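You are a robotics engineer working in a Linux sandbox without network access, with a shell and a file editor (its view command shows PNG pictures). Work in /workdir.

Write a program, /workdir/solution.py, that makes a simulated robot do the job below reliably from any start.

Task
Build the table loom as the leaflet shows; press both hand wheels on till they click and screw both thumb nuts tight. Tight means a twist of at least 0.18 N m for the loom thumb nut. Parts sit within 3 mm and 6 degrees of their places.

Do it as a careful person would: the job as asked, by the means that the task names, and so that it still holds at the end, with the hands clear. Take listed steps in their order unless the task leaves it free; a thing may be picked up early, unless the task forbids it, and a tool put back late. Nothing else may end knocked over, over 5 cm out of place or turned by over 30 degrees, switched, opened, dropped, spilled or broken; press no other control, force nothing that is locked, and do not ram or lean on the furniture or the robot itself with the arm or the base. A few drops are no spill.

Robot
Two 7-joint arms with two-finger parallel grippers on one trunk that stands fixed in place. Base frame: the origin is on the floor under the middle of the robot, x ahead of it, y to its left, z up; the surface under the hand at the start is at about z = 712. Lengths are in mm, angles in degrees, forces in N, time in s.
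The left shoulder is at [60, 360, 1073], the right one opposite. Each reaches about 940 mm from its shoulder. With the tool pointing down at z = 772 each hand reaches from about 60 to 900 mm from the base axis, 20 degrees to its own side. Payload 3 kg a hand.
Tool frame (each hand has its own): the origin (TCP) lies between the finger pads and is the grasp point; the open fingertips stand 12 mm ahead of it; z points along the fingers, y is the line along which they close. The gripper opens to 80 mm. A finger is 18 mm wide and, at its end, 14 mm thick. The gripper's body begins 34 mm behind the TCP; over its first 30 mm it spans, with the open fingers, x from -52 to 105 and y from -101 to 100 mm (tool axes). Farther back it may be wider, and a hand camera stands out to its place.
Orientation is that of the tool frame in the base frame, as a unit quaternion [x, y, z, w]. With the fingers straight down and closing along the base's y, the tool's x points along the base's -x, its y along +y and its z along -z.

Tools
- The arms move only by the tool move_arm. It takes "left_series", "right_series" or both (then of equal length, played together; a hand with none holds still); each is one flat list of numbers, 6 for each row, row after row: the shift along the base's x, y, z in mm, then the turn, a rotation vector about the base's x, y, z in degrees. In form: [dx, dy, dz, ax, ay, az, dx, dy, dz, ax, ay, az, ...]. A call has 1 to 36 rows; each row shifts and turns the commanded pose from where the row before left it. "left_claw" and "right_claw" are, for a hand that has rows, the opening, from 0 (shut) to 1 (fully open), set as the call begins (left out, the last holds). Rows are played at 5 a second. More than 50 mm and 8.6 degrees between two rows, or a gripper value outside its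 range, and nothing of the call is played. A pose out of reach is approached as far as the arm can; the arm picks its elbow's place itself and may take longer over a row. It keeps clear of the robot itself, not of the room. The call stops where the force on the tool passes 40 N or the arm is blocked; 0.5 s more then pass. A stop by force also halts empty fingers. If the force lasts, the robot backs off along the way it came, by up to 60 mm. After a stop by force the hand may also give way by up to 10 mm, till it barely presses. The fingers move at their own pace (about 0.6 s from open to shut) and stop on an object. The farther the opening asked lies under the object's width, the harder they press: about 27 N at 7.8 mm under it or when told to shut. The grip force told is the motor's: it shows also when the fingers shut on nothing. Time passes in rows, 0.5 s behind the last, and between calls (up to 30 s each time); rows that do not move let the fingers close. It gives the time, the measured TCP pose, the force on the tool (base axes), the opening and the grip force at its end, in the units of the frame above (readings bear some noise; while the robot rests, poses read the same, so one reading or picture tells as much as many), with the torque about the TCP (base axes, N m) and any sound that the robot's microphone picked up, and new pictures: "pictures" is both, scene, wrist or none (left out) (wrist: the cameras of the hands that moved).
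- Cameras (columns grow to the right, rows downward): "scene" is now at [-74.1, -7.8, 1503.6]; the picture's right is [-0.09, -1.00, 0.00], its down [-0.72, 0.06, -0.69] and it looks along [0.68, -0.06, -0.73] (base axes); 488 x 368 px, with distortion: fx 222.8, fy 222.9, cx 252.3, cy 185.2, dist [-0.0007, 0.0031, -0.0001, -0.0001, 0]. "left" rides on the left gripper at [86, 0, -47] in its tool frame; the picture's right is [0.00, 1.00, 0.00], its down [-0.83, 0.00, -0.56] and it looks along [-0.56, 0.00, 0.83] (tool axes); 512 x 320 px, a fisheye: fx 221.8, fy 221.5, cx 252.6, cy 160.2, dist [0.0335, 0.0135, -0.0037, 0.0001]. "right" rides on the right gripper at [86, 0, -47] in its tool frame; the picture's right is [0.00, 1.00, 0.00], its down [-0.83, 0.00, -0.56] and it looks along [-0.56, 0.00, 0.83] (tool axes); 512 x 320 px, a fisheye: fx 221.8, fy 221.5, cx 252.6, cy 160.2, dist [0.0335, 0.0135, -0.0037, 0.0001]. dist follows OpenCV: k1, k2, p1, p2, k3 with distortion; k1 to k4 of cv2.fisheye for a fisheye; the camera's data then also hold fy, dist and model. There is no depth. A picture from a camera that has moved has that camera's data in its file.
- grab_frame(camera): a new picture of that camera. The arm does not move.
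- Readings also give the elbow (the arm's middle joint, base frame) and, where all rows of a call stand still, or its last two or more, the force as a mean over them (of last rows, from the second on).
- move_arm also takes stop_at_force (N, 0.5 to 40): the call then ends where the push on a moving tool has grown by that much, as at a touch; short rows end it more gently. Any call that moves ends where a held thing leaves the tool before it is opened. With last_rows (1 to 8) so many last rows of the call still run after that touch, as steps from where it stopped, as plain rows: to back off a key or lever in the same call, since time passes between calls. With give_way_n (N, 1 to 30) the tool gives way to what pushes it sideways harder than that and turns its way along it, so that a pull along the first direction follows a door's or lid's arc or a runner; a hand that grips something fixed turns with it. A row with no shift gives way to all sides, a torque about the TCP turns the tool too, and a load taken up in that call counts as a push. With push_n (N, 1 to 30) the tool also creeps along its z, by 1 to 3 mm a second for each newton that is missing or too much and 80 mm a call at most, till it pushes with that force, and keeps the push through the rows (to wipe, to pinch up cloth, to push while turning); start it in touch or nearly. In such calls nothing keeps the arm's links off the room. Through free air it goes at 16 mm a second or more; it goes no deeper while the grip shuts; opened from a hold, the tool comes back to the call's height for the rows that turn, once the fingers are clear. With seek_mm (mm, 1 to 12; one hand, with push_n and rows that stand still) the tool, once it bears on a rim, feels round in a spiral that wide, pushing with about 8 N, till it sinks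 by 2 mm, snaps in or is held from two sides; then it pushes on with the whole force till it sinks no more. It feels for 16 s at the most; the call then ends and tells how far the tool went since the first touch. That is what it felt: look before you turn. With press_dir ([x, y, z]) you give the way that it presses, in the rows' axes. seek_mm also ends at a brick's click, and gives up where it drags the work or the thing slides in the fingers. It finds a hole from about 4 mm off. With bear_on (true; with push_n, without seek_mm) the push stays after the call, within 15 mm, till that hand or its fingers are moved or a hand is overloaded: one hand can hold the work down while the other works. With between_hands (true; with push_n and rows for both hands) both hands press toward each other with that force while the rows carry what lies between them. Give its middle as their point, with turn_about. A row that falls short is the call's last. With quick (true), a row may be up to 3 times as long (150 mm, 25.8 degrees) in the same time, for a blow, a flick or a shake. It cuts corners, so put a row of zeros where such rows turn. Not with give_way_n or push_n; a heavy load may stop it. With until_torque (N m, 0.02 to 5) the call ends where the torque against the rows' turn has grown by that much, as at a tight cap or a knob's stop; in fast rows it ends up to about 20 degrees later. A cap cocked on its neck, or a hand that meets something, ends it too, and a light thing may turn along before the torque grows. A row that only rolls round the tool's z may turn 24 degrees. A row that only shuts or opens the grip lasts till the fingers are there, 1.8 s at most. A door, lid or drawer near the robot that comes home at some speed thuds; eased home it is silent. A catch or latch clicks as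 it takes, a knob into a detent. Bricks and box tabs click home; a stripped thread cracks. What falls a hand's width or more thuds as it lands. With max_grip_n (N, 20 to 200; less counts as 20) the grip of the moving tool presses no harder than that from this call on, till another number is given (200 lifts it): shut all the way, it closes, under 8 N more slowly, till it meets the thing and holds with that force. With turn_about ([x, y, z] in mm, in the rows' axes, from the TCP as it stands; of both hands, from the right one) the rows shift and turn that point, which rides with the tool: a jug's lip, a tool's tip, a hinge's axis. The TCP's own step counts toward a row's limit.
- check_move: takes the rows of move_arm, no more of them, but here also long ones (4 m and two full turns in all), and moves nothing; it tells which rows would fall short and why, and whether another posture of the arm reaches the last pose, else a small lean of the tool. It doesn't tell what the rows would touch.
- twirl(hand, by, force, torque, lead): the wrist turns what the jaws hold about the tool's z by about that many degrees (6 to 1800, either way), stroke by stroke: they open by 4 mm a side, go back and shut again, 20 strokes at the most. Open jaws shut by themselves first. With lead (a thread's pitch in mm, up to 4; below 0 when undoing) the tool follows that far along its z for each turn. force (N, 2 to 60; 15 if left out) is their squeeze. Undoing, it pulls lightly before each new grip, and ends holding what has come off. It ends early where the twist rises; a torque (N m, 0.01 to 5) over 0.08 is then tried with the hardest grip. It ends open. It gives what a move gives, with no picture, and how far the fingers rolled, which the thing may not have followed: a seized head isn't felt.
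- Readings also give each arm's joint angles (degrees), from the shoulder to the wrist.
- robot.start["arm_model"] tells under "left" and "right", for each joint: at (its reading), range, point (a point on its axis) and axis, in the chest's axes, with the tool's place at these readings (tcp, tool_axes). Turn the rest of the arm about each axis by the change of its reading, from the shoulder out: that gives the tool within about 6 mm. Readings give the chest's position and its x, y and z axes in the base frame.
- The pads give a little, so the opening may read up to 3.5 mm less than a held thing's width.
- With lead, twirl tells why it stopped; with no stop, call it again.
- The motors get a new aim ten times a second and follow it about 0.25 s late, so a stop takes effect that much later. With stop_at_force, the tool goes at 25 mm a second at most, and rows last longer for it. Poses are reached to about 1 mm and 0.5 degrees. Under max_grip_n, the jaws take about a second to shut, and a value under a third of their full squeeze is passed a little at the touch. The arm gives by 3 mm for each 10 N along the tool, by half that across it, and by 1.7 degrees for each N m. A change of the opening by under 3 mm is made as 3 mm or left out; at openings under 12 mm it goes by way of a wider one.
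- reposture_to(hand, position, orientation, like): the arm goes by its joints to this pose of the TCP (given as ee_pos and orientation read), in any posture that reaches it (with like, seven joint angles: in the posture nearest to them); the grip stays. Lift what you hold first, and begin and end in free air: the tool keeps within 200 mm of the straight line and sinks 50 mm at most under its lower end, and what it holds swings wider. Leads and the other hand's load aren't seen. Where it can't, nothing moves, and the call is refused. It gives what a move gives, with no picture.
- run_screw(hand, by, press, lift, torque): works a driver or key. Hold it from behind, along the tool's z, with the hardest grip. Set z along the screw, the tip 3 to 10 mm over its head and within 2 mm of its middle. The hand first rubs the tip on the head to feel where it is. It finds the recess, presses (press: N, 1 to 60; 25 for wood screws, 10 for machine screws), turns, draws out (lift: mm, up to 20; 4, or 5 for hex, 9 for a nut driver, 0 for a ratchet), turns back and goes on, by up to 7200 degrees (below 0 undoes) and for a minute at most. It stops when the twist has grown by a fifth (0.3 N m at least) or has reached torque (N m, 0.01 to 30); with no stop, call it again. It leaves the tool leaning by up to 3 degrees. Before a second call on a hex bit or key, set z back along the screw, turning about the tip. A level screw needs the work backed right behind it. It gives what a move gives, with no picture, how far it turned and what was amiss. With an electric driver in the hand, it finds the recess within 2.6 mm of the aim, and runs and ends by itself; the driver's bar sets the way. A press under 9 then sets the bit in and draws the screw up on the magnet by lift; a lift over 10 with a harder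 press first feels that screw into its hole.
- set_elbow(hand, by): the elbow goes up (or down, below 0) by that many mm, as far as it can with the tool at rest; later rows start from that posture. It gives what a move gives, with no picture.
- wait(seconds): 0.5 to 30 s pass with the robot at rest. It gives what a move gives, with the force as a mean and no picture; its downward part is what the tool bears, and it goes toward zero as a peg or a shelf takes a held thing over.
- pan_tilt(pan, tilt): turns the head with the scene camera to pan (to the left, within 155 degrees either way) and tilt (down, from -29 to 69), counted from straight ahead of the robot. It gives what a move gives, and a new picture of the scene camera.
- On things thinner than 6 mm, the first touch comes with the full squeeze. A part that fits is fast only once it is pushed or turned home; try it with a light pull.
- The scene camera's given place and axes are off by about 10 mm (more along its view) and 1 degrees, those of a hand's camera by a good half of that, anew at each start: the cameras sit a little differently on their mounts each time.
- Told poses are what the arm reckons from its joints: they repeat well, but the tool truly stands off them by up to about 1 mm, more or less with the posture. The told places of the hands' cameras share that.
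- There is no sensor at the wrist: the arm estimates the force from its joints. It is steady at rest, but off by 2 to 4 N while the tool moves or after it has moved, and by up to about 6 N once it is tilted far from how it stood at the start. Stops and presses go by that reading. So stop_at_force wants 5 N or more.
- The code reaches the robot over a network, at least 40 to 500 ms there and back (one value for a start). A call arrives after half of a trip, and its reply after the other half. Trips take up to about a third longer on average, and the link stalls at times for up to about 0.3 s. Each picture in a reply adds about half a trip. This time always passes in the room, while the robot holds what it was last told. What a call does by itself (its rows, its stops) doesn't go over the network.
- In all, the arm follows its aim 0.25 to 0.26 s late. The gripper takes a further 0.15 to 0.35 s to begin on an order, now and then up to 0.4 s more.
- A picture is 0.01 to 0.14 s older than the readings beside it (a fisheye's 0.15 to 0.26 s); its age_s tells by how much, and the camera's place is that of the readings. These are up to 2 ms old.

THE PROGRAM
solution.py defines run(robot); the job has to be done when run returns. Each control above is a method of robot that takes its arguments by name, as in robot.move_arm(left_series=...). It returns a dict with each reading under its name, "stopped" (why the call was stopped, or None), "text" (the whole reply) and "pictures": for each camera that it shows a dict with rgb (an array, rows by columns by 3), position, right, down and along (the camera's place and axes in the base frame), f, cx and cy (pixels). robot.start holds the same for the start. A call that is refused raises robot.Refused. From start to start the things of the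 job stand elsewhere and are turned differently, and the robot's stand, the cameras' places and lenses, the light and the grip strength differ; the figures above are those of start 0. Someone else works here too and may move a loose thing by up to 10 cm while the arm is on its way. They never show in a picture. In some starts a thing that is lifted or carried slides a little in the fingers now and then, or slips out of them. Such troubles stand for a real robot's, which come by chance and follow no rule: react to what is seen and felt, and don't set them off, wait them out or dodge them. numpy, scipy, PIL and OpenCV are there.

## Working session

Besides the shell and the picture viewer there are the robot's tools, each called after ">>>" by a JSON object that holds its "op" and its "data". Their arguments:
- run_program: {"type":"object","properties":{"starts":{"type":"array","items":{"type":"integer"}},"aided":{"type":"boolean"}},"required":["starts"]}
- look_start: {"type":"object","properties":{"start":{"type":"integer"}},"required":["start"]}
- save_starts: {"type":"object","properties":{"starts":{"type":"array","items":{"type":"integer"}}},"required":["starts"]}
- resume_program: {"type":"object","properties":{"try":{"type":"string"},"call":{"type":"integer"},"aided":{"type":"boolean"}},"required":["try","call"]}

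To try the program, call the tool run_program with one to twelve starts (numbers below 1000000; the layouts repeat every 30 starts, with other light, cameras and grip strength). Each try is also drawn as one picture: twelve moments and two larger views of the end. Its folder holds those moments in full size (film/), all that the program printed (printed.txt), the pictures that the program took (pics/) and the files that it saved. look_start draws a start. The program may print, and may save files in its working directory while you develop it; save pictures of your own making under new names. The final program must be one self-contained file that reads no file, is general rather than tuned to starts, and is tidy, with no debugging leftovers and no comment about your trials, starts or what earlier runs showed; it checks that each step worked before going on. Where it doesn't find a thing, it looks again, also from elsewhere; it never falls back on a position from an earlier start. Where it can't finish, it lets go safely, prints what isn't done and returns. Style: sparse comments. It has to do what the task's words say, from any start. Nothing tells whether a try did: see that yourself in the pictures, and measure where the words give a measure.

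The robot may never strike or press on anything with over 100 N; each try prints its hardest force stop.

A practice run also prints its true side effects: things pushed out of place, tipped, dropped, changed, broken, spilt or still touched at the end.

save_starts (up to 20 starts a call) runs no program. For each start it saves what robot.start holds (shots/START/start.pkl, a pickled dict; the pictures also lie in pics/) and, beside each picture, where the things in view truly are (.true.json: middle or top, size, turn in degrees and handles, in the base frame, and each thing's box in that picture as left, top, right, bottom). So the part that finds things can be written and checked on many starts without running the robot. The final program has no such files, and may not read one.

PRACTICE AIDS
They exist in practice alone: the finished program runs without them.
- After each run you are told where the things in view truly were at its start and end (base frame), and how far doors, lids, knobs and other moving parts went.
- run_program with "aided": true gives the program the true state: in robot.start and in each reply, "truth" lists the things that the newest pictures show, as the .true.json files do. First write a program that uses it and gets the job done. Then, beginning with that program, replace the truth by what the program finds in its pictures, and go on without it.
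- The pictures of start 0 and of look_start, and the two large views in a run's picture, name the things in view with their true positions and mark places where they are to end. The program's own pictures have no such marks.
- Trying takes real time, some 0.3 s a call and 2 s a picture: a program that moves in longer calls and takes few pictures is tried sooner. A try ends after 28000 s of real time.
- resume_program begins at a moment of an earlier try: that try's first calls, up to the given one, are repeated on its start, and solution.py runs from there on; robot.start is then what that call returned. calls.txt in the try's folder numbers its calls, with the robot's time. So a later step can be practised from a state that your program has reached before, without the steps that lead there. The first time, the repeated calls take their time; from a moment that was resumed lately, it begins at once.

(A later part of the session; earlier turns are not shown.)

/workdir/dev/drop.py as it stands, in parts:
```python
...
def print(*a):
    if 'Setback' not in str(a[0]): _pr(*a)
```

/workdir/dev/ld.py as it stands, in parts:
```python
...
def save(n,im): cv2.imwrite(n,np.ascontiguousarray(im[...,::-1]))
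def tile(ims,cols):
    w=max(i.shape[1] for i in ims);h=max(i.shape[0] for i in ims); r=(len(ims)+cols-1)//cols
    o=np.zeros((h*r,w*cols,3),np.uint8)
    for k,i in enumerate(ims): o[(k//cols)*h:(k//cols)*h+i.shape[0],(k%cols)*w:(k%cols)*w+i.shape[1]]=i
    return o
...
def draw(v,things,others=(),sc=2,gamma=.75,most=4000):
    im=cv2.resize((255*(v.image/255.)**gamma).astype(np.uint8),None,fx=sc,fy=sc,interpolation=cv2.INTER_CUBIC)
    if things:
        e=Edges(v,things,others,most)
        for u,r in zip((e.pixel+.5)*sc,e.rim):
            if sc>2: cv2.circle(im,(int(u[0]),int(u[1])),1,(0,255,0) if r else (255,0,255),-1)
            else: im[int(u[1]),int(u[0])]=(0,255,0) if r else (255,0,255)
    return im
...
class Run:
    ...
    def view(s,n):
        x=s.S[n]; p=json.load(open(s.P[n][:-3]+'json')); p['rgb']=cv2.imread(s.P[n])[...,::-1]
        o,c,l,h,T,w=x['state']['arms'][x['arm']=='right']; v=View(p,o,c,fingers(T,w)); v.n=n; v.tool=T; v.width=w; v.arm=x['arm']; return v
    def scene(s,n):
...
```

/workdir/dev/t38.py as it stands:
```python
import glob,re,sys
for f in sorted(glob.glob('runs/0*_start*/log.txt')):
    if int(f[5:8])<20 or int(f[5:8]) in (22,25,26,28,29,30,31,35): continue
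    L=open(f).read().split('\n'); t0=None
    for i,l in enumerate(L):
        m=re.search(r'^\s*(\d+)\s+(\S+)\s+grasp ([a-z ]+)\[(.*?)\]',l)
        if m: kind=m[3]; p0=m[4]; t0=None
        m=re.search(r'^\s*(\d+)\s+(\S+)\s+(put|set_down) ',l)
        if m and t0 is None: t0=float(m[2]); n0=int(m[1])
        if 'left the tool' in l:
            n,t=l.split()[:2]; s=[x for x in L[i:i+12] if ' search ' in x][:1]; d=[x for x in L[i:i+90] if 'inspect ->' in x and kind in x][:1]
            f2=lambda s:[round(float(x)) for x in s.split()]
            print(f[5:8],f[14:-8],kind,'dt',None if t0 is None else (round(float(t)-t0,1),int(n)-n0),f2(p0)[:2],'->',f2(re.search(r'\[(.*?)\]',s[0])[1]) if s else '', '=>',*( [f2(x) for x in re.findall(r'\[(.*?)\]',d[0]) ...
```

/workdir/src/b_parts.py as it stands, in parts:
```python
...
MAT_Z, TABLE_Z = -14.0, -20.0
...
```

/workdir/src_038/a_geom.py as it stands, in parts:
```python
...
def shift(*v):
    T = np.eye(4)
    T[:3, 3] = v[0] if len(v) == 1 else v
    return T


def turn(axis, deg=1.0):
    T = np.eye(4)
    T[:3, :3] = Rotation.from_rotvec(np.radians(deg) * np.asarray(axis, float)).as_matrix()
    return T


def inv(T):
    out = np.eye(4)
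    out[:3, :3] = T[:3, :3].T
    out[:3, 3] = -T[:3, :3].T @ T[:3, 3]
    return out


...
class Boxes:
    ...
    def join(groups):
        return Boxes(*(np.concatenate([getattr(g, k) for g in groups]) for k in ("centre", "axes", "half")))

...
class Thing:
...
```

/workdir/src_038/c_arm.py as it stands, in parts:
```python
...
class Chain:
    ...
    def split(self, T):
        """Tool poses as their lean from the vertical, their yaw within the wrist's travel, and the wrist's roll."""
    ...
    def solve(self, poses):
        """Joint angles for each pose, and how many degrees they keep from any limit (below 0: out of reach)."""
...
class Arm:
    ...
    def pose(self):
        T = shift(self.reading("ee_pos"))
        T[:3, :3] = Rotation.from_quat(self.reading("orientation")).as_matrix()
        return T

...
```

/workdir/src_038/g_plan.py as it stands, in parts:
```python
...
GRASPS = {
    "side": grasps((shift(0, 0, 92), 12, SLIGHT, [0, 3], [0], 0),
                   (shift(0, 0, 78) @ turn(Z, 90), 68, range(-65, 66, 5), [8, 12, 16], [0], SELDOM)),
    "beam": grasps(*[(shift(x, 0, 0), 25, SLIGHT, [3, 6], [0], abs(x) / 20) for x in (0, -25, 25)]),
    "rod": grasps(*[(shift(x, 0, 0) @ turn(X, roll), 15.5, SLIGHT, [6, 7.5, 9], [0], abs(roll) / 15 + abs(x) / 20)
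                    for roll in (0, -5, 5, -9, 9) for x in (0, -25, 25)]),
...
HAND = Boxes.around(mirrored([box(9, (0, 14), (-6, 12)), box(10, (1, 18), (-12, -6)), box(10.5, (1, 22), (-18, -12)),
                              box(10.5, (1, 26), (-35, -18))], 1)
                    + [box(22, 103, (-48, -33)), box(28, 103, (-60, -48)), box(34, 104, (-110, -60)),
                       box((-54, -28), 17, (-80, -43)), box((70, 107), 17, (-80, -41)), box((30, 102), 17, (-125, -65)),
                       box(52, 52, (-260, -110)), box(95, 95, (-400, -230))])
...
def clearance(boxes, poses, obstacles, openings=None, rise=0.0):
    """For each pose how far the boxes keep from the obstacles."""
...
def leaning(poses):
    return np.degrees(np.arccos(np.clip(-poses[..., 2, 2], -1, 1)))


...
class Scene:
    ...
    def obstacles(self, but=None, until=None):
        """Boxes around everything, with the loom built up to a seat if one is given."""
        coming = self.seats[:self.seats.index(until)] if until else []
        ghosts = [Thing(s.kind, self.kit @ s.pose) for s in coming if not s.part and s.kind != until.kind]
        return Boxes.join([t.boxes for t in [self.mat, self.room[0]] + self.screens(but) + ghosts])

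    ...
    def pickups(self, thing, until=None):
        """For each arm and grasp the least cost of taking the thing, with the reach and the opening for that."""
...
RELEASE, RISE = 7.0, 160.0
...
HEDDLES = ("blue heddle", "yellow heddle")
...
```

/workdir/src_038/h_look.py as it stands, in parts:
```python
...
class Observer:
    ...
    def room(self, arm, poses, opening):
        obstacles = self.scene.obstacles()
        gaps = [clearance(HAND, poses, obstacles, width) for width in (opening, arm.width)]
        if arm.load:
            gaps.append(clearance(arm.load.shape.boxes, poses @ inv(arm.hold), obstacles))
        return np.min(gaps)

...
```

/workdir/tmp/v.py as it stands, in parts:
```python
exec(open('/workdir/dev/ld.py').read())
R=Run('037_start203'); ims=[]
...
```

View /workdir/tmp/a.png

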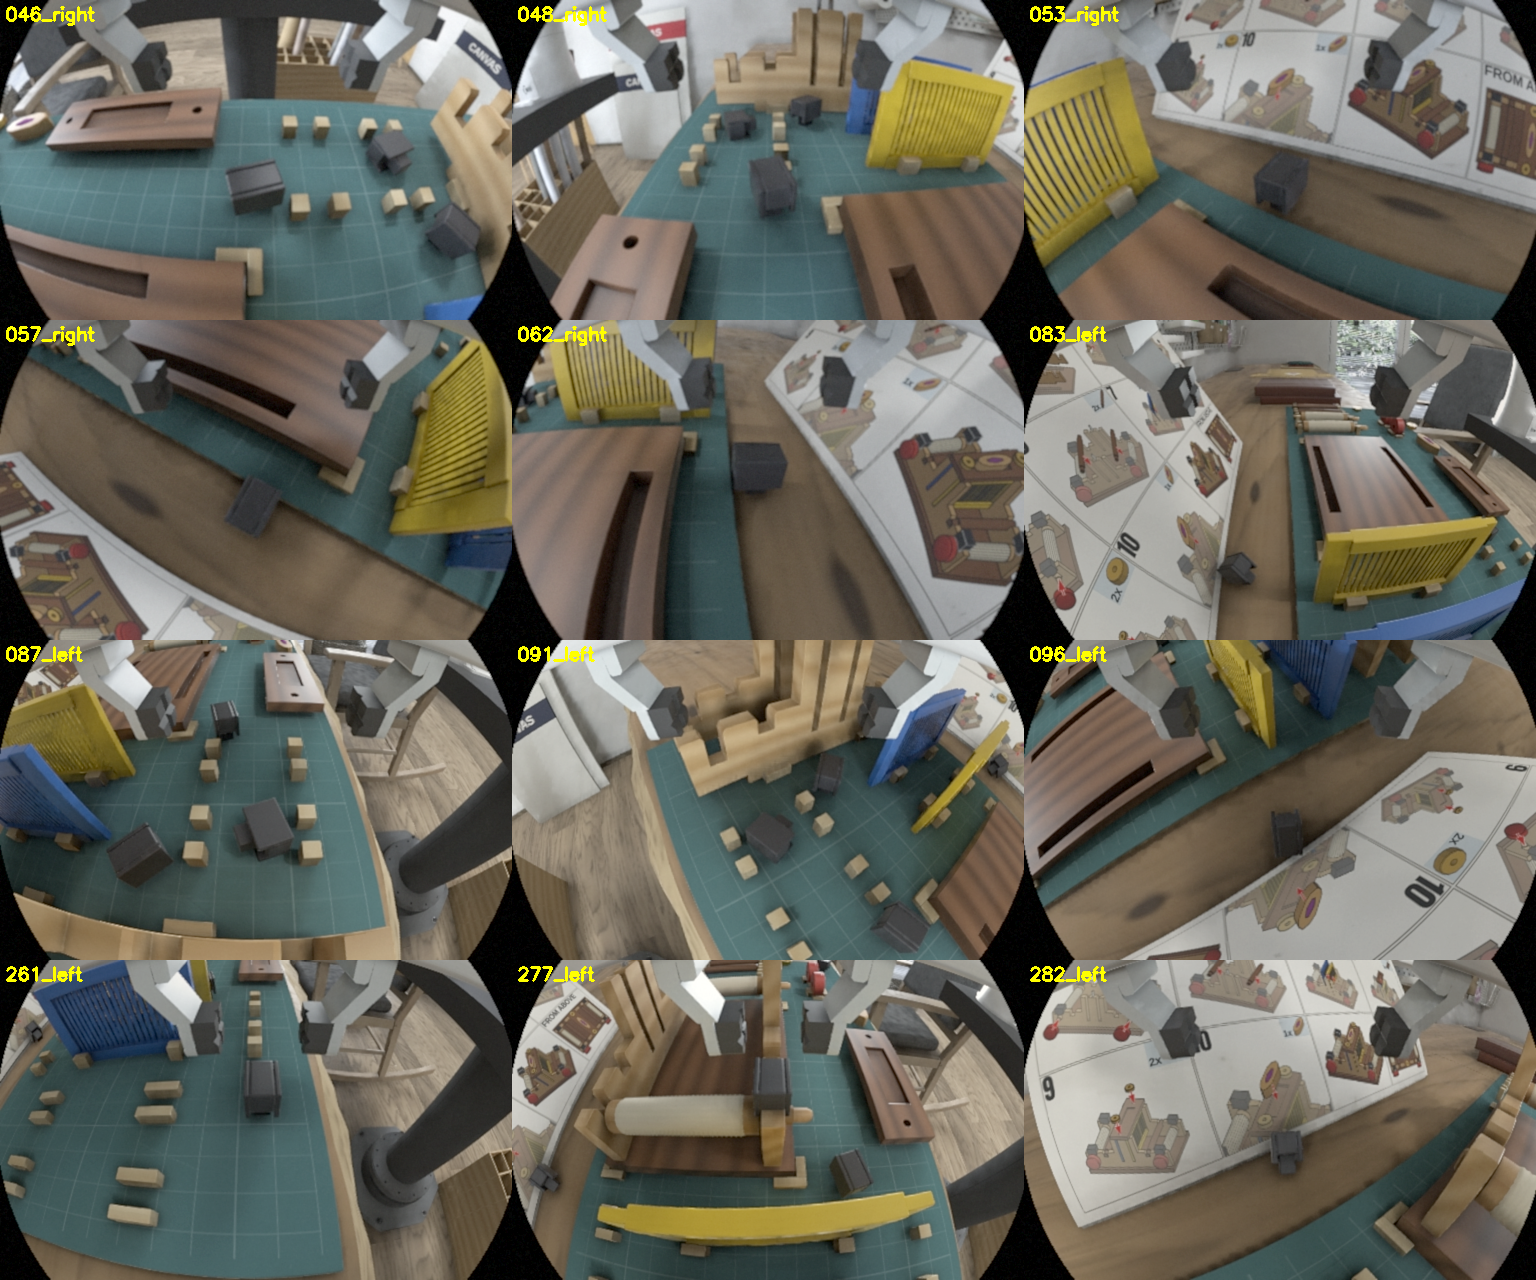

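```bash
cd /workdir && export OMP_NUM_THREADS=1 OPENBLAS_NUM_THREADS=1 && cat > dev/t40.py <<'E'
exec(open('/workdir/dev/ld.py').read())
R=Run('038_start11'); n=sorted(R.S)[20]; sc=R.scene(n)
sc.parts=[t for t in sc.parts if t.kind!='key']
key=Thing('key',shift(867,36,725)@turn(Z,156)); sc.parts.append(key)
def rep(tag):
    c,r,o=sc.pickups(key); print(tag,c.min(1))
    holds,widths,costs=GRASPS['key']; P=key.pose@holds; ob=sc.obstacles(key); ok=leaning(P)<66
    gap=clearance(HAND,P[ok],ob,widths[ok]+7,RISE); print(' n',ok.sum(),'free',(gap>.5).sum(), 'free no rise',(clearance(HAND,P[ok],ob,widths[ok]+7)>.5).sum())
    for a in sc.arms:
        q,m=a.chain.solve(P[ok]); print('  ',a.name,'reach',(m>1.5).sum(),'both',((m>1.5)&(gap>.5)).sum(),'lean of reachable',np.unique(leaning(P[ok])[m>1.5].round(-1)),'best gap',gap[m>1.5].max(initial=-99))
    print('  lift',clearance(key.shape.boxes,[shift(0,0,25)@key.pose],ob,None,RISE))
rep('start')
for t in sc.parts:
    if t.kind in HEDDLES: t.pose=sc.kit@shift(-58,225 if t.kind[0]=='b' else 167.5,MAT_Z)
rep('slid')
for s,t in zip(sc.seats[:2],[t for t in sc.parts if t.kind=='side']): t.pose=sc.kit@s.pose; s.part=t
rep('sides')
sc.room=sc.room[:1]; rep('no leaflet')
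E
python3 dev/t40.py; python3 dev/t38.py | tail -40
```

```text
start [inf inf]
 n 942 free 0 free no rise 0
   left reach 128 both 0 lean of reachable [30. 40. 50. 60.] best gap -15.47800473037601
   right reach 0 both 0 lean of reachable [] best gap -99.0
  lift [15.39]
slid [3.21  inf]
 n 942 free 23 free no rise 23
   left reach 128 both 22 lean of reachable [30. 40. 50. 60.] best gap 6.544652016290655
   right reach 0 both 0 lean of reachable [] best gap -99.0
  lift [15.39]
sides [3.8 inf]
 n 942 free 0 free no rise 0
   left reach 128 both 0 lean of reachable [30. 40. 50. 60.] best gap -8.445545112835376
   right reach 0 both 0 lean of reachable [] best gap -99.0
  lift [15.39]
no leaflet [3.76  inf]
 n 942 free 436 free no rise 436
   left reach 128 both 0 lean of reachable [30. 40. 50. 60.] best gap -8.445545112835376
   right reach 0 both 0 lean of reachable [] best gap -99.0
  lift [16.]
027 130 key dt (4.7, 2) [-146, 308] -> [-178, 287, 32] => [-171, 299, -5] [0, 1, 0]
027 131 key dt (5.2, 2) [118, 88] -> [-170, -310, 62] =>
027 131 key dt None [-78, 243] -> [-78, 243, 24] => [-79, 242, -1] [0, 0, 1]
027 132 key dt (6.4, 3) [-111, 94] -> [-155, -310, 34] => [-116, 138, -1] [0, 0, 1]
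027 132 beam dt (1.6, 1) [12, -235] -> [12, -235, 54] => [12, -234, 0] [0, 0, 1]
027 134 beam dt (1.3, 1) [12, -235] -> [12, -235, 54] => [13, -236, -1] [0, 0, 1]
027 134 wheel dt (1.3, 1) [-134, -174] -> [-134, -174, 106] => [-114, -178, -2] [-1, 0, 0]
027 134 wheel dt (3.2, 2) [-114, -178] -> [-170, -310, 53] => [-174, -298, -6] [-1, 0, 0]
032 150 key dt (1.3, 1) [-140, -310] -> [-140, -309, 99] => [-136, -314, 0] [1, 0, 0]
032 150 wheel dt (1.2, 1) [-134, -174] -> [-134, -174, 91] => [-158, -186, 2] [-1, 0, 0]
032 150 wheel dt (0.7, 1) [-170, 290] -> [-169, 291, 33] => [-172, 296, 5] [0, 0, 1]
032 150 wheel dt None [-172, 296] -> [-173, 296, 29] => [-165, 296, 5] [0, 0, 1]
032 150 wheel dt (3.3, 2) [-165, 296] -> [-151, 251, 121] => [-137, 249, -4] [-1, 0, 0]
032 150 wheel dt (3.5, 2) [-170, 290] -> [-174, 291, 50] => [-168, 289, -4] [-1, 0, 0]
032 150 wheel dt (1.4, 1) [-170, 290] -> [-168, 289, 49] => [-169, 289, -3] [-1, 0, 0]
032 154 shuttle dt (4.5, 2) [-170, -338] -> [-115, -226, 154] => [-121, -240, 3] [0, 0, 1]
032 157 rod dt (1.2, 1) [20, -344] -> [20, -345, 84] => [18, -346, -5] [0, 0, 1]
032 157 nut dt (1.8, 1) [-219, -362] -> [-110, -114, 112] => [-132, -176, -4] [0, 0, 1]
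032 169 key dt (1.2, 1) [-125, -310] -> [-124, -310, 54] => [-103, -292, -4] [0, 1, 0]
032 169 rod dt (3.6, 2) [20, -295] -> [12, -146, 154] => [17, -175, -5] [0, 0, 1]
034 185 side dt (1.7, 1) [-50, 344] -> [-52, 344, 178] => [-49, 434, -2] [0, 1, 0]
034 188 key dt (4.2, 1) [-104, 411] -> [-178, 286, 34] => [-136, 270, -1] [0, 0, -1]
034 188 wheel dt None [-134, -234] -> [-134, -233, 30] => [-148, -236, 4] [1, 0, 0]
034 188 yellow heddle dt (1.9, 1) [22, 170] -> [22, 169, 169] => [23, 165, 25] [0, 0, 1]
034 194 blue heddle dt None [24, 226] -> [25, 225, 51] => [24, 224, 26] [0, 0, 1]
036 200 bar dt (1.3, 1) [-172, 30] -> [-173, 31, 92] => [-173, 30, -1] [0, 0, -1]
036 201 wheel dt (2.9, 2) [-134, -234] -> [-107, -121, 105] => [-183, -116, 5] [0, 0, 1]
036 201 rod dt (0.7, 1) [20, -344] -> [20, -343, 22] => [19, -346, -4] [0, 0, 1]
036 202 bar dt (1.9, 1) [-172, 31] -> [-173, 31, 144] => [-173, 30, -1] [0, 0, -1]
036 203 wheel dt (1.4, 1) [-134, -174] -> [-135, -174, 106] => [-125, -175, 1] [-1, 0, 0]
036 203 blue heddle dt (2.2, 1) [24, 226] -> [25, 225, 186] => [26, 225, 24] [0, 0, 1]
036 203 nut dt (3.2, 2) [-193, -226] -> [-86, -129, 111] => [-95, -135, -8] [0, 0, 1]
036 204 beam dt (1.5, 1) [12, -235] -> [12, -234, 53] => [13, -234, -1] [0, 0, 1]
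036 204 wheel dt (3.8, 2) [-135, -234] -> [-101, -99, 106] => [-69, -171, -4] [1, 0, 0]
036 207 nut dt (5.1, 3) [-109, 1] -> [-170, -310, 28] =>
036 207 key dt None [-170, -100] -> [-171, -99, 24] => [-171, -100, -1] [0, 0, 1]
038 2 key dt (1.3, 1) [118, 152] -> [116, 152, 94] => [156, 144, -7] [0, 0, -1]
038 2 shuttle dt None [-106, -89] -> [-100, -88, 20] => [-122, -99, -5] [0, 0, 1]
038 8 blue heddle dt None [25, 225] -> [26, 226, 50] => [25, 225, 26] [0, 0, 1]
038 9 side dt (4.4, 2) [-48, 284] -> [-60, -1, 152] =>
```

```bash
cd /workdir && cat > dev/t41.py <<'E'
import pickle,glob,numpy as np,re,sys
tot=0
for d in sorted(glob.glob('/workdir/runs/0[2-9]*_start*')):
    try: S=pickle.load(open(d+'/snaps.pkl','rb'))[0]
    except Exception: continue
    if not S or not S[-1]['truth']: continue
    L=[(int(l.split()[0]),' '.join(l.split()[3:-2])) for l in open(d+'/log.txt') if '=====' in l]
    def stage(n): return ([s for k,s in L if k<n] or ['-'])[-1]
    last={}; tot+=any('near nut' in s for _,s in L)
    for x in S:
        K=x['state']['kit']; seats=x['state']['seats']
        for t in x['truth']:
            if 'key' not in t['name']: continue
            c=np.linalg.inv(K)@np.r_[t['centre'],1]
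            for i in range(4,8):
                p=seats[i][2][:3,3]; e=c[:3]-p
                if np.abs(e).max()<16 and seats[i][1]:
                    ok=np.abs(e).max()<3.2 and t['tilt']<6
                    if ok: last[i]=x['n']
                    elif i in last: print(d.split('/')[-1],'seat',p[:2],'ok at',last[i],stage(last[i]),'| bad at',x['n'],stage(x['n']),e.round(),t['tilt'],t['yaw']); del last[i]
print(tot)
E
python3 dev/t41.py
```

```text
020_start10 seat [-60. 100.] ok at 160 far left key | bad at 173 far left key [12. -2. -1.] 85 90.0
020_start10 seat [ -60. -100.] ok at 398 far left key | bad at 404 far left key [-0.  3.  4.] 21 90.0
020_start4 seat [ -60. -100.] ok at 237 far left key | bad at 245 far left key [-3.  1. -0.] 0 90.0
020_start4 seat [  60. -100.] ok at 237 far left key | bad at 245 far left key [-3.  1. -0.] 0 -90.0
020_start4 seat [ 60. 100.] ok at 631 near nut | bad at 637 near nut [ 4. -0. -2.] 0 -90.0
021_start32 seat [  60. -100.] ok at 267 left wheel | bad at 298 right wheel [ 0. -4. -1.] 0 90.0
021_start46 seat [ 60. 100.] ok at 349 left wheel | bad at 357 left wheel [-4.  0. -1.] 0 91.0
021_start46 seat [-60. 100.] ok at 349 left wheel | bad at 357 left wheel [-4. -0. -1.] 0 90.0
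023_start46 seat [-60. 100.] ok at 698 near nut | bad at 702 near nut [-0. -4. -2.] 0 90.0
024_start64 seat [ -60. -100.] ok at 436 far nut | bad at 438 far nut [ 3. -1. -1.] 0 90.0
024_start64 seat [  60. -100.] ok at 457 far nut | bad at 683 far nut [0. 3. 4.] 22 -90.0
024_start64 seat [ -60. -100.] ok at 686 near nut | bad at 690 near nut [ 3. -1. -1.] 0 90.0
024_start64 seat [ 60. 100.] ok at 686 near nut | bad at 690 near nut [ 3. -1. -1.] 0 -90.0
024_start64 seat [-60. 100.] ok at 1058 shuttle | bad at 1060 shuttle [ 4. -1. -1.] 0 -90.0
024_start65 seat [-60. 100.] ok at 182 far left key | bad at 186 far left key [ 0. -4.  3.] 20 -90.0
024_start66 seat [  60. -100.] ok at 518 far nut | bad at 866 far nut [-0. -4.  3.] 16 90.0
024_start69 seat [ -60. -100.] ok at 470 bar | bad at 477 bar [ 2. -0. -3.] 0 -90.0
024_start69 seat [  60. -100.] ok at 470 bar | bad at 477 bar [ 1. -0. -3.] 0 -90.0
024_start69 seat [ 60. 100.] ok at 470 bar | bad at 477 bar [ 1. -0. -3.] 0 90.0
024_start69 seat [-60. 100.] ok at 470 bar | bad at 477 bar [ 1. -0. -3.] 0 90.0
024_start69 seat [ 60. 100.] ok at 507 far nut | bad at 756 far nut [-1.  2.  1.] 17 90.0
024_start69 seat [ -60. -100.] ok at 772 near nut | bad at 774 near nut [ 2. -0. -3.] 0 -90.0
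024_start69 seat [  60. -100.] ok at 772 near nut | bad at 774 near nut [ 3. -0. -3.] 0 -90.0
024_start69 seat [-60. 100.] ok at 772 near nut | bad at 774 near nut [ 2. -0. -3.] 0 90.0
024_start69 seat [ -60. -100.] ok at 787 near nut | bad at 792 near nut [ 0. -1. -3.] 0 -90.0
024_start69 seat [  60. -100.] ok at 787 near nut | bad at 792 near nut [ 0. -1. -3.] 0 -90.0
024_start69 seat [-60. 100.] ok at 787 near nut | bad at 792 near nut [-1. -1. -3.] 0 90.0
024_start71 seat [-60. 100.] ok at 376 far left key | bad at 384 far left key [-4. -0. -1.] 0 -89.0
024_start71 seat [ 60. 100.] ok at 438 right wheel | bad at 446 right wheel [-2.  3. -1.] 0 -90.0
024_start71 seat [ -60. -100.] ok at 520 right rod | bad at 523 right rod [-5.  1. -1.] 0 -90.0
024_start71 seat [  60. -100.] ok at 520 right rod | bad at 523 right rod [-5.  0. -1.] 0 -91.0
024_start71 seat [ -60. -100.] ok at 527 right rod | bad at 530 right rod [-3.  0. -1.] 0 -91.0
024_start71 seat [ 60. 100.] ok at 653 far nut | bad at 655 far nut [-3.  2. -1.] 0 -92.0
024_start71 seat [-60. 100.] ok at 653 far nut | bad at 655 far nut [-3.  0. -1.] 0 -92.0
024_start73 seat [ 60. 100.] ok at 588 near nut | bad at 594 near nut [ 4. -3. -0.] 0 90.0
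024_start74 seat [ 60. 100.] ok at 518 bar | bad at 520 bar [ 4. -1. -3.] 0 90.0
024_start74 seat [ 60. 100.] ok at 956 far nut | bad at 1169 far nut [-1. -4.  2.] 18 90.0
024_start75 seat [  60. -100.] ok at 418 bar | bad at 425 bar [ 0.  0. -3.] 0 -90.0
024_start75 seat [  60. -100.] ok at 427 bar | bad at 432 bar [-1.  0. -3.] 0 -90.0
024_start75 seat [-60. 100.] ok at 852 near nut | bad at 854 near nut [ 3.  0. -2.] 0 90.0
024_start75 seat [ 60. 100.] ok at 852 near nut | bad at 854 near nut [ 3.  0. -2.] 0 -90.0
024_start75 seat [-60. 100.] ok at 869 near nut | bad at 1119 near nut [-1.  2.  3.] 22 90.0
024_start75 seat [  60. -100.] ok at 1196 shuttle | bad at 1199 shuttle [-4.  1. -2.] 0 -90.0
024_start75 seat [  60. -100.] ok at 1234 shuttle | bad at 1246 shuttle [-3.  0. -2.] 0 -90.0
027_start120 seat [  60. -100.] ok at 482 yellow heddle | bad at 484 yellow heddle [ 7.  0. -1.] 7 -90.0
027_start120 seat [ 60. 100.] ok at 482 yellow heddle | bad at 484 yellow heddle [ 6.  1. -1.] 7 90.0
027_start120 seat [ -60. -100.] ok at 500 yellow heddle | bad at 505 yellow heddle [-4.  1. -1.] 5 90.0
027_start120 seat [-60. 100.] ok at 500 yellow heddle | bad at 505 yellow heddle [-4.  1. -1.] 5 90.0
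027_start120 seat [ -60. -100.] ok at 516 bar | bad at 518 bar [-4.  1. -2.] 3 90.0
027_start120 seat [-60. 100.] ok at 520 bar | bad at 522 bar [-4.  1. -2.] 4 90.0
027_start120 seat [-60. 100.] ok at 679 far nut | bad at 684 far nut [-4.  2. -2.] 0 90.0
027_start120 seat [ -60. -100.] ok at 719 far nut | bad at 721 far nut [ 2.  3. -1.] 0 90.0
027_start120 seat [-60. 100.] ok at 719 far nut | bad at 721 far nut [ 1.  3. -1.] 0 90.0
027_start123 seat [ -60. -100.] ok at 595 near nut | bad at 732 near nut [ 1. 12. -2.] 1 -90.0
027_start123 seat [ 60. 100.] ok at 595 near nut | bad at 803 near nut [ 3. 15. -0.] 2 -91.0
027_start123 seat [  60. -100.] ok at 595 near nut | bad at 803 near nut [-0. 15.  3.] 2 -91.0
027_start123 seat [-60. 100.] ok at 595 near nut | bad at 803 near nut [-6. 16.  3.] 128 94.0
027_start130 seat [ -60. -100.] ok at 516 far nut | bad at 606 far nut [-4.  0.  0.] 25 91.0
027_start130 seat [-60. 100.] ok at 611 near nut | bad at 613 near nut [ 4. -0. -2.] 0 -90.0
027_start130 seat [ 60. 100.] ok at 841 far right key | bad at 845 far right key [-0. -3. -0.] 0 90.0
027_start130 seat [-60. 100.] ok at 841 far right key | bad at 845 far right key [-0. -4. -0.] 0 -90.0
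027_start130 seat [ 60. 100.] ok at 880 far right key | bad at 882 far right key [ 1. -3. -1.] 0 90.0
027_start130 seat [-60. 100.] ok at 880 far right key | bad at 882 far right key [ 1. -3. -1.] 0 -90.0
027_start134 seat [ 60. 100.] ok at 398 right wheel | bad at 402 right wheel [ 7. -1. -2.] 7 90.0
027_start134 seat [  60. -100.] ok at 398 right wheel | bad at 402 right wheel [ 7. -1. -2.] 7 -90.0
027_start134 seat [  60. -100.] ok at 874 far left key | bad at 933 far left key [-4.  0. -1.] 0 -90.0
027_start135 seat [  60. -100.] ok at 432 far nut | bad at 505 far nut [ 4.  7. -2.] 81 -80.0
027_start135 seat [-60. 100.] ok at 664 far left key | bad at 671 far left key [-4.  0. -1.] 0 90.0
027_start137 seat [ -60. -100.] ok at 180 far left key | bad at 182 far left key [ 4. -1.  0.] 0 -90.0
032_start150 seat [  60. -100.] ok at 597 left wheel | bad at 599 left wheel [-4. -3.  0.] 0 -90.0
032_start150 seat [ -60. -100.] ok at 597 left wheel | bad at 599 left wheel [-4. -1.  0.] 0 90.0
032_start150 seat [  60. -100.] ok at 637 left wheel | bad at 640 left wheel [10. -1. -1.] 8 -91.0
032_start153 seat [ 60. 100.] ok at 489 far nut | bad at 494 far nut [-0.  4.  4.] 20 -90.0
032_start154 seat [  60. -100.] ok at 283 right wheel | bad at 288 right wheel [-1.  3.  3.] 17 -90.0
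032_start165 seat [ 60. 100.] ok at 539 near nut | bad at 541 near nut [ 4.  1. -1.] 0 -90.0
032_start170 seat [  60. -100.] ok at 404 blue heddle | bad at 412 blue heddle [-3.  0. -1.] 0 -90.0
032_start172 seat [-60. 100.] ok at 703 near nut | bad at 707 near nut [ 1.  0. -3.] 0 90.0
032_start172 seat [ 60. 100.] ok at 703 near nut | bad at 707 near nut [-0. -0. -3.] 0 90.0
032_start174 seat [  60. -100.] ok at 457 far nut | bad at 529 far nut [-1. -3.  3.] 21 90.0
032_start174 seat [ 60. 100.] ok at 536 near nut | bad at 542 near nut [ 4. -1. -2.] 0 90.0
034_start176 seat [ 60. 100.] ok at 575 near nut | bad at 579 near nut [ 3. -1. -1.] 0 -90.0
034_start177 seat [ 60. 100.] ok at 582 near nut | bad at 584 near nut [ 3. -0. -1.] 0 90.0
034_start177 seat [  60. -100.] ok at 597 near nut | bad at 672 near nut [-1. -4.  7.] 71 -90.0
034_start178 seat [  60. -100.] ok at 544 near nut | bad at 615 near nut [-3.  1. -2.] 0 -90.0
034_start178 seat [  60. -100.] ok at 620 near nut | bad at 624 near nut [-4.  0. -2.] 0 -90.0
034_start179 seat [ 60. 100.] ok at 615 shuttle | bad at 623 shuttle [-4.  0.  0.] 0 90.0
034_start189 seat [  60. -100.] ok at 558 far nut | bad at 631 far nut [-2. -3.  3.] 17 90.0
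034_start194 seat [ 60. 100.] ok at 546 far nut | bad at 551 far nut [-1.  3.  5.] 20 90.0
038_start1 seat [  60. -100.] ok at 655 far nut | bad at 727 far nut [-5.  5.  0.] 54 -80.0
038_start1 seat [-60. 100.] ok at 730 near nut | bad at 734 near nut [ 2. -1. -3.] 1 -91.0
038_start1 seat [-60. 100.] ok at 740 near nut | bad at 744 near nut [ 3. -0. -4.] 1 -91.0
038_start1 seat [ -60. -100.] ok at 740 near nut | bad at 744 near nut [ 0.  1. -4.] 1 -91.0
038_start1 seat [ 60. 100.] ok at 740 near nut | bad at 744 near nut [ 1.  1. -4.] 1 -90.0
038_start1 seat [-60. 100.] ok at 754 near nut | bad at 758 near nut [ 3. -0. -4.] 1 -91.0
038_start1 seat [ -60. -100.] ok at 754 near nut | bad at 758 near nut [ 0.  1. -4.] 1 -91.0
038_start1 seat [ 60. 100.] ok at 754 near nut | bad at 758 near nut [ 1.  1. -4.] 1 -90.0
038_start1 seat [ -60. -100.] ok at 768 near nut | bad at 772 near nut [ 0.  0. -4.] 1 -91.0
038_start1 seat [ 60. 100.] ok at 768 near nut | bad at 772 near nut [ 0.  1. -4.] 1 -90.0
038_start1 seat [-60. 100.] ok at 782 near nut | bad at 786 near nut [ 2. -1. -4.] 1 -91.0
038_start1 seat [ -60. -100.] ok at 782 near nut | bad at 786 near nut [ 0. -0. -4.] 1 -91.0
038_start1 seat [ 60. 100.] ok at 782 near nut | bad at 786 near nut [ 0.  1. -4.] 1 -90.0
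038_start2 seat [ 60. 100.] ok at 304 near left key | bad at 311 near left key [ 0. -3. -1.] 0 -90.0
038_start2 seat [ 60. 100.] ok at 875 near nut | bad at 877 near nut [ 3. -2. -1.] 0 -91.0
038_start2 seat [  60. -100.] ok at 995 shuttle | bad at 1002 shuttle [ 3.  1. -1.] 0 90.0
038_start2 seat [ -60. -100.] ok at 995 shuttle | bad at 1002 shuttle [ 4. -0. -1.] 0 -90.0
038_start2 seat [ 60. 100.] ok at 995 shuttle | bad at 1002 shuttle [ 4.  1. -1.] 0 -90.0
038_start4 seat [ 60. 100.] ok at 1033 shuttle | bad at 1035 shuttle [-0. -3. -1.] 0 -90.0
038_start4 seat [ 60. 100.] ok at 1050 shuttle | bad at 1052 shuttle [ 3. -1. -1.] 0 -90.0
038_start6 seat [-60. 100.] ok at 306 left wheel | bad at 335 right wheel [ 6. -3.  2.] 16 89.0
038_start6 seat [ 60. 100.] ok at 306 left wheel | bad at 335 right wheel [ 6. -2. -2.] 0 -91.0
038_start6 seat [-60. 100.] ok at 584 yellow heddle | bad at 589 yellow heddle [ 3. -0. -1.] 0 89.0
038_start6 seat [ 60. 100.] ok at 913 near nut | bad at 917 near nut [ 4. -1. -1.] 0 -91.0
53
```

```bash
cd /workdir && cat dev/drop.py; cat > dev/t42.py <<'E'
import glob,re,collections,sys
for d in sorted(glob.glob('/workdir/runs/%s_start*'%sys.argv[1]),key=lambda s:int(s.split('start')[1])):
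    L=open(d+'/log.txt').read().split('\n')
    for i,l in enumerate(L):
        if '!! SKIP' in l:
            seat=l.split('SKIP ')[1]; j=max(k for k in range(i) if ('===== ' in L[k] and seat not in L[k]) or k==0)
            seg=L[j:i]; tr=collections.Counter(x.split('TROUBLE ')[1][:28] for x in seg if 'TROUBLE' in x)
            dr=[x.split()[0]+x.split('DROP')[1] for x in seg if 'DROP' in x]; ins=[x.split()[0]+' '+x.split('-> ')[1] for x in seg if 'inspect ->' in x]
            print(d.split('/')[-1],seat,l.split()[0],dr,dict(tr),ins[-1:] )
E
python3 dev/t42.py 038 | cut -c1-330
```

```text
# ---- practice only: drop things on purpose
D.cap=2200; D.drop=None; D.rng=None; D.count={}; D.P={'side':.1,'beam':.25,'blue heddle':.3,'yellow heddle':.3,'shuttle':.8,'nut':.5,'key':.35,'wheel':.35,'rod':.4,'bar':.5}
_lift=Builder.lift
def lift(self,arm,by):
    _lift(self,arm,by)
    if D.rng is None: D.rng=np.random.default_rng(int(self.link.state['time']*1000))
    seat=str(self.undone()[0]); first=D.count.get(seat,0)==0
    D.drop=D.rng.uniform(10,380) if first and D.rng.random()<D.P[arm.load.kind] else None
    D.count[seat]=1
Builder.lift=lift
_play=Arm.play
def play(self,poses,opening=None,**o):
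    if self.load and 'stop_at_force' in o: D.drop=None
    if self.load and D.drop is not None and opening is None:
        run=np.cumsum([norm(step(a,b)[:3]) for a,b in zip([self.aim]+poses,poses)])
        if run[-1]>D.drop:
            k=int(np.searchsorted(run,D.drop)); D.drop=None; w=self.width
            if k: _play(self,poses[:k])
            _play(self,poses[k:k+3],w+10); _play(self,[self.aim],0)
            log('!! DROP',self.load.kind,kitp(self.pose[:3,3]))
            self.link.state['stopped']='the held thing left the tool'; return self.link.state['stopped']
        D.drop-=run[-1]
    return _play(self,poses,opening,**o)
Arm.play=play
_adv2=Builder.advance; D.tries={}
def advance(self,seat):
    D.tries[str(seat)]=D.tries.get(str(seat),0)+1
    if D.tries[str(seat)]>11 and seat.kind not in('side','beam','bar'):
        log('!! SKIP',seat); print('SKIP',seat); seat.done=True; self.scene.lost=[]; D.skip=True
        if not seat.part:
            for t in sorted(self.spare(seat.kind),key=lambda t:-t.setbacks)[:1]:
                if t.setbacks>3: t.setbacks=99
        return
    if getattr(D,'skip',0): self.review=lambda:None
    return _adv2(self,seat)
Builder.advance=advance
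_sc=Builder.screw
def screw(self,arm,seat,start):
    if seat.pose[0,3]<0: seat.turned=FREE_TURNING; seat.done=True; seat.fast=True; globals()['NUT_HOME']=NUT_START; return
    return _sc(self,arm,seat,start)
Builder.screw=screw
_pr=print
def print(*a):
    if 'Setback' not in str(a[0]): _pr(*a)
038_start1 right rod 504 [] {'no way to take the rod': 11} ['504 rod[13.2 -138.3 -5.6] up[-0.0 -0.1 1.0]TRUE err[-1.1 0.5 1.3] yaw 176.3/86 tilt 4.1/90']
038_start1 near nut 804 [] {'no way to take the nut': 11} ['804 nut[-25.6 -53.4 6.2] up[-0.0 0.0 -1.0]']
038_start1 shuttle 1178 ['821 shuttle [0.5 0.9 167.3]'] {'no way to take the nut': 1, 'lost the shuttle': 1, "a shuttle can't be found": 10} ['811 shuttle[-204.1 212.7 -5.2] up[-0.0 -0.0 1.0]TRUE err[-0.8 0.0 1.3] yaw 79.2/169 tilt 0.0/0']
038_start2 near left key 395 ['223 key [114.8 153.7 106.1]'] {'lost the key': 1, 'no way to take the key': 9} ['395 key[159.9 144.0 -10.7] up[-0.0 1.0 0.0]TRUE err[4.2 0.2 -3.4] yaw 100.0/99 tilt 90.0/180']
038_start2 right wheel 530 ['453 wheel [-99.9 -102.6 110.6]'] {'lost the wheel': 1, 'no way to take the wheel': 10} ['530 wheel[-72.8 -167.8 -6.2] up[-1.0 0.0 -0.0]TRUE err[5.1 -266.3 -34.7] yaw 134.8/90 tilt 90.0/90']
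038_start2 yellow heddle 724 ['604 yellow heddle [-17.0 34.8 221.1]'] {'lost the yellow heddle': 3, 'no way to take the yellow he': 4, 'no grip on the yellow heddle': 4} ['724 yellow heddle[-63.8 152.8 21.8] up[-0.0 0.5 0.9]TRUE err[-1.1 0.7 1.0] yaw 153.6/64 tilt 31.6/149']
038_start4 near nut 1029 [] {"a nut can't be found": 11} []
038_start5 far left key 296 [] {'the key is not as last seen': 8} ['292 key[-25.8 256.3 -0.2] up[-0.0 0.0 1.0]TRUE err[1.4 0.2 1.2] yaw 2.2/2 tilt 0.0/0']
038_start6 right wheel 409 [] {'no way to take the wheel': 11} ['409 wheel[-87.4 27.2 1.6] up[-0.9 -0.1 0.4]TRUE err[0.3 -0.4 0.2] yaw 2.0/145 tilt 64.5/28']
038_start6 yellow heddle 781 ['516 yellow heddle [-0.5 -15.2 221.8]'] {'lost the yellow heddle': 6, "a yellow heddle can't be fou": 5} []
038_start6 near nut 1019 [] {'the nut does not sit right': 1, 'lost the nut': 1, 'no way to take the nut': 9} ['1019 nut[0.0 -26.0 11.5] up[-0.0 0.1 -1.0]TRUE err[136.1 -62.0 20.9] yaw 2.3/127 tilt 174.6/180']
038_start6 shuttle 1421 ['1030 shuttle [-0.5 -0.1 159.9]'] {'no way to take the nut': 1, 'lost the shuttle': 1, "a shuttle can't be found": 10} ['1019 nut[0.0 -26.0 11.5] up[-0.0 0.1 -1.0]TRUE err[136.1 -62.0 20.9] yaw 2.3/127 tilt 174.6/180']
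```

```bash
cd /workdir && for s in 0 3 10 7 9 11; do echo "== $s"; grep -E "DROP|TROUBLE" runs/038_start$s/log.txt | sed 's/^ *\([0-9]*\) *[0-9.]* *!! \(TROUBLE \)\?/\1 /' | awk '{n=$1; $1=""; if($0!=p){printf "%s%s; ",n,$0}; p=$0}' | cut -c1-600; echo; grep "inspect ->" runs/038_start$s/log.txt | tail -1 | tr -s ' '; done; python3 - <<'E'
exec(open('/workdir/dev/ld.py').read())
ims=[]
for s in (0,3,10,7,9,11):
    R=Run(f'038_start{s}'); N=sorted(R.S)
    for n in N[-2:]:
        im=np.ascontiguousarray(draw(R.view(n),[],sc=1)[::-1,::-1]); cv2.putText(im,f'{s}:{n}',(5,20),0,.6,(255,255,0),2); ims.append(im)
save('tmp/a.png',tile(ims,4))
E
```

```text
== 0
167 DROP beam [5.5 21.0 164.4]; 167 lost the beam; 

 73 189.7 inspect -> key[137.2 123.4 -7.0] up[1.0 -0.0 0.0]TRUE err[0.2 -0.7 0.4] yaw 59.6/146 tilt 90.0/90
== 3
50 lost the key; 73 DROP shuttle [-79.4 -89.9 59.5]; 73 lost the shuttle; 154 DROP beam [9.3 -17.6 163.7]; 154 lost the beam; 347 a beam can't be found; 

 81 249.2 inspect -> shuttle[-29.6 -88.1 9.4] up[0.0 0.0 1.0]TRUE err[-0.2 0.7 3.5] yaw 4.2/94 tilt 0.0/0
== 10
101 DROP beam [11.3 -56.2 164.0]; 101 lost the beam; 210 no way to take the beam; 220 lost the beam; 231 no way to take the beam; 255 lost the beam; 

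 249 476.7 inspect -> beam[-6.8 -110.0 -11.5] up[-0.0 -0.0 1.0]TRUE err[-8.5 -21.7 -58.6] yaw 1.2/98 tilt 1.8/105
== 7
83 the key is not as last seen; 88 lost the key; 158 DROP side [27.3 97.9 232.0]; 158 lost the side; 202 a side can't be found; 

 97 213.1 inspect -> key[139.4 -76.9 -10.4] up[-0.0 1.0 -0.0]TRUE err[-0.8 -1.6 1.5] yaw 98.4/98 tilt 90.0/90
== 9
84 lost the side; 127 a side can't be found; 

 40 85.5 inspect -> key[135.8 92.3 -10.6] up[0.0 1.0 -0.0]TRUE err[-2.0 0.5 1.3] yaw 116.5/116 tilt 90.0/90
== 11
94 the side does not go in; 147 DROP side [-2.6 194.6 218.0]; 147 lost the side; 193 a side can't be found; 

 108 285.9 inspect -> side[-50.2 284.5 52.5] up[0.0 0.0 1.0]TRUE err[-0.5 -0.9 1.5] yaw 180.0/0 tilt 0.1/0
```

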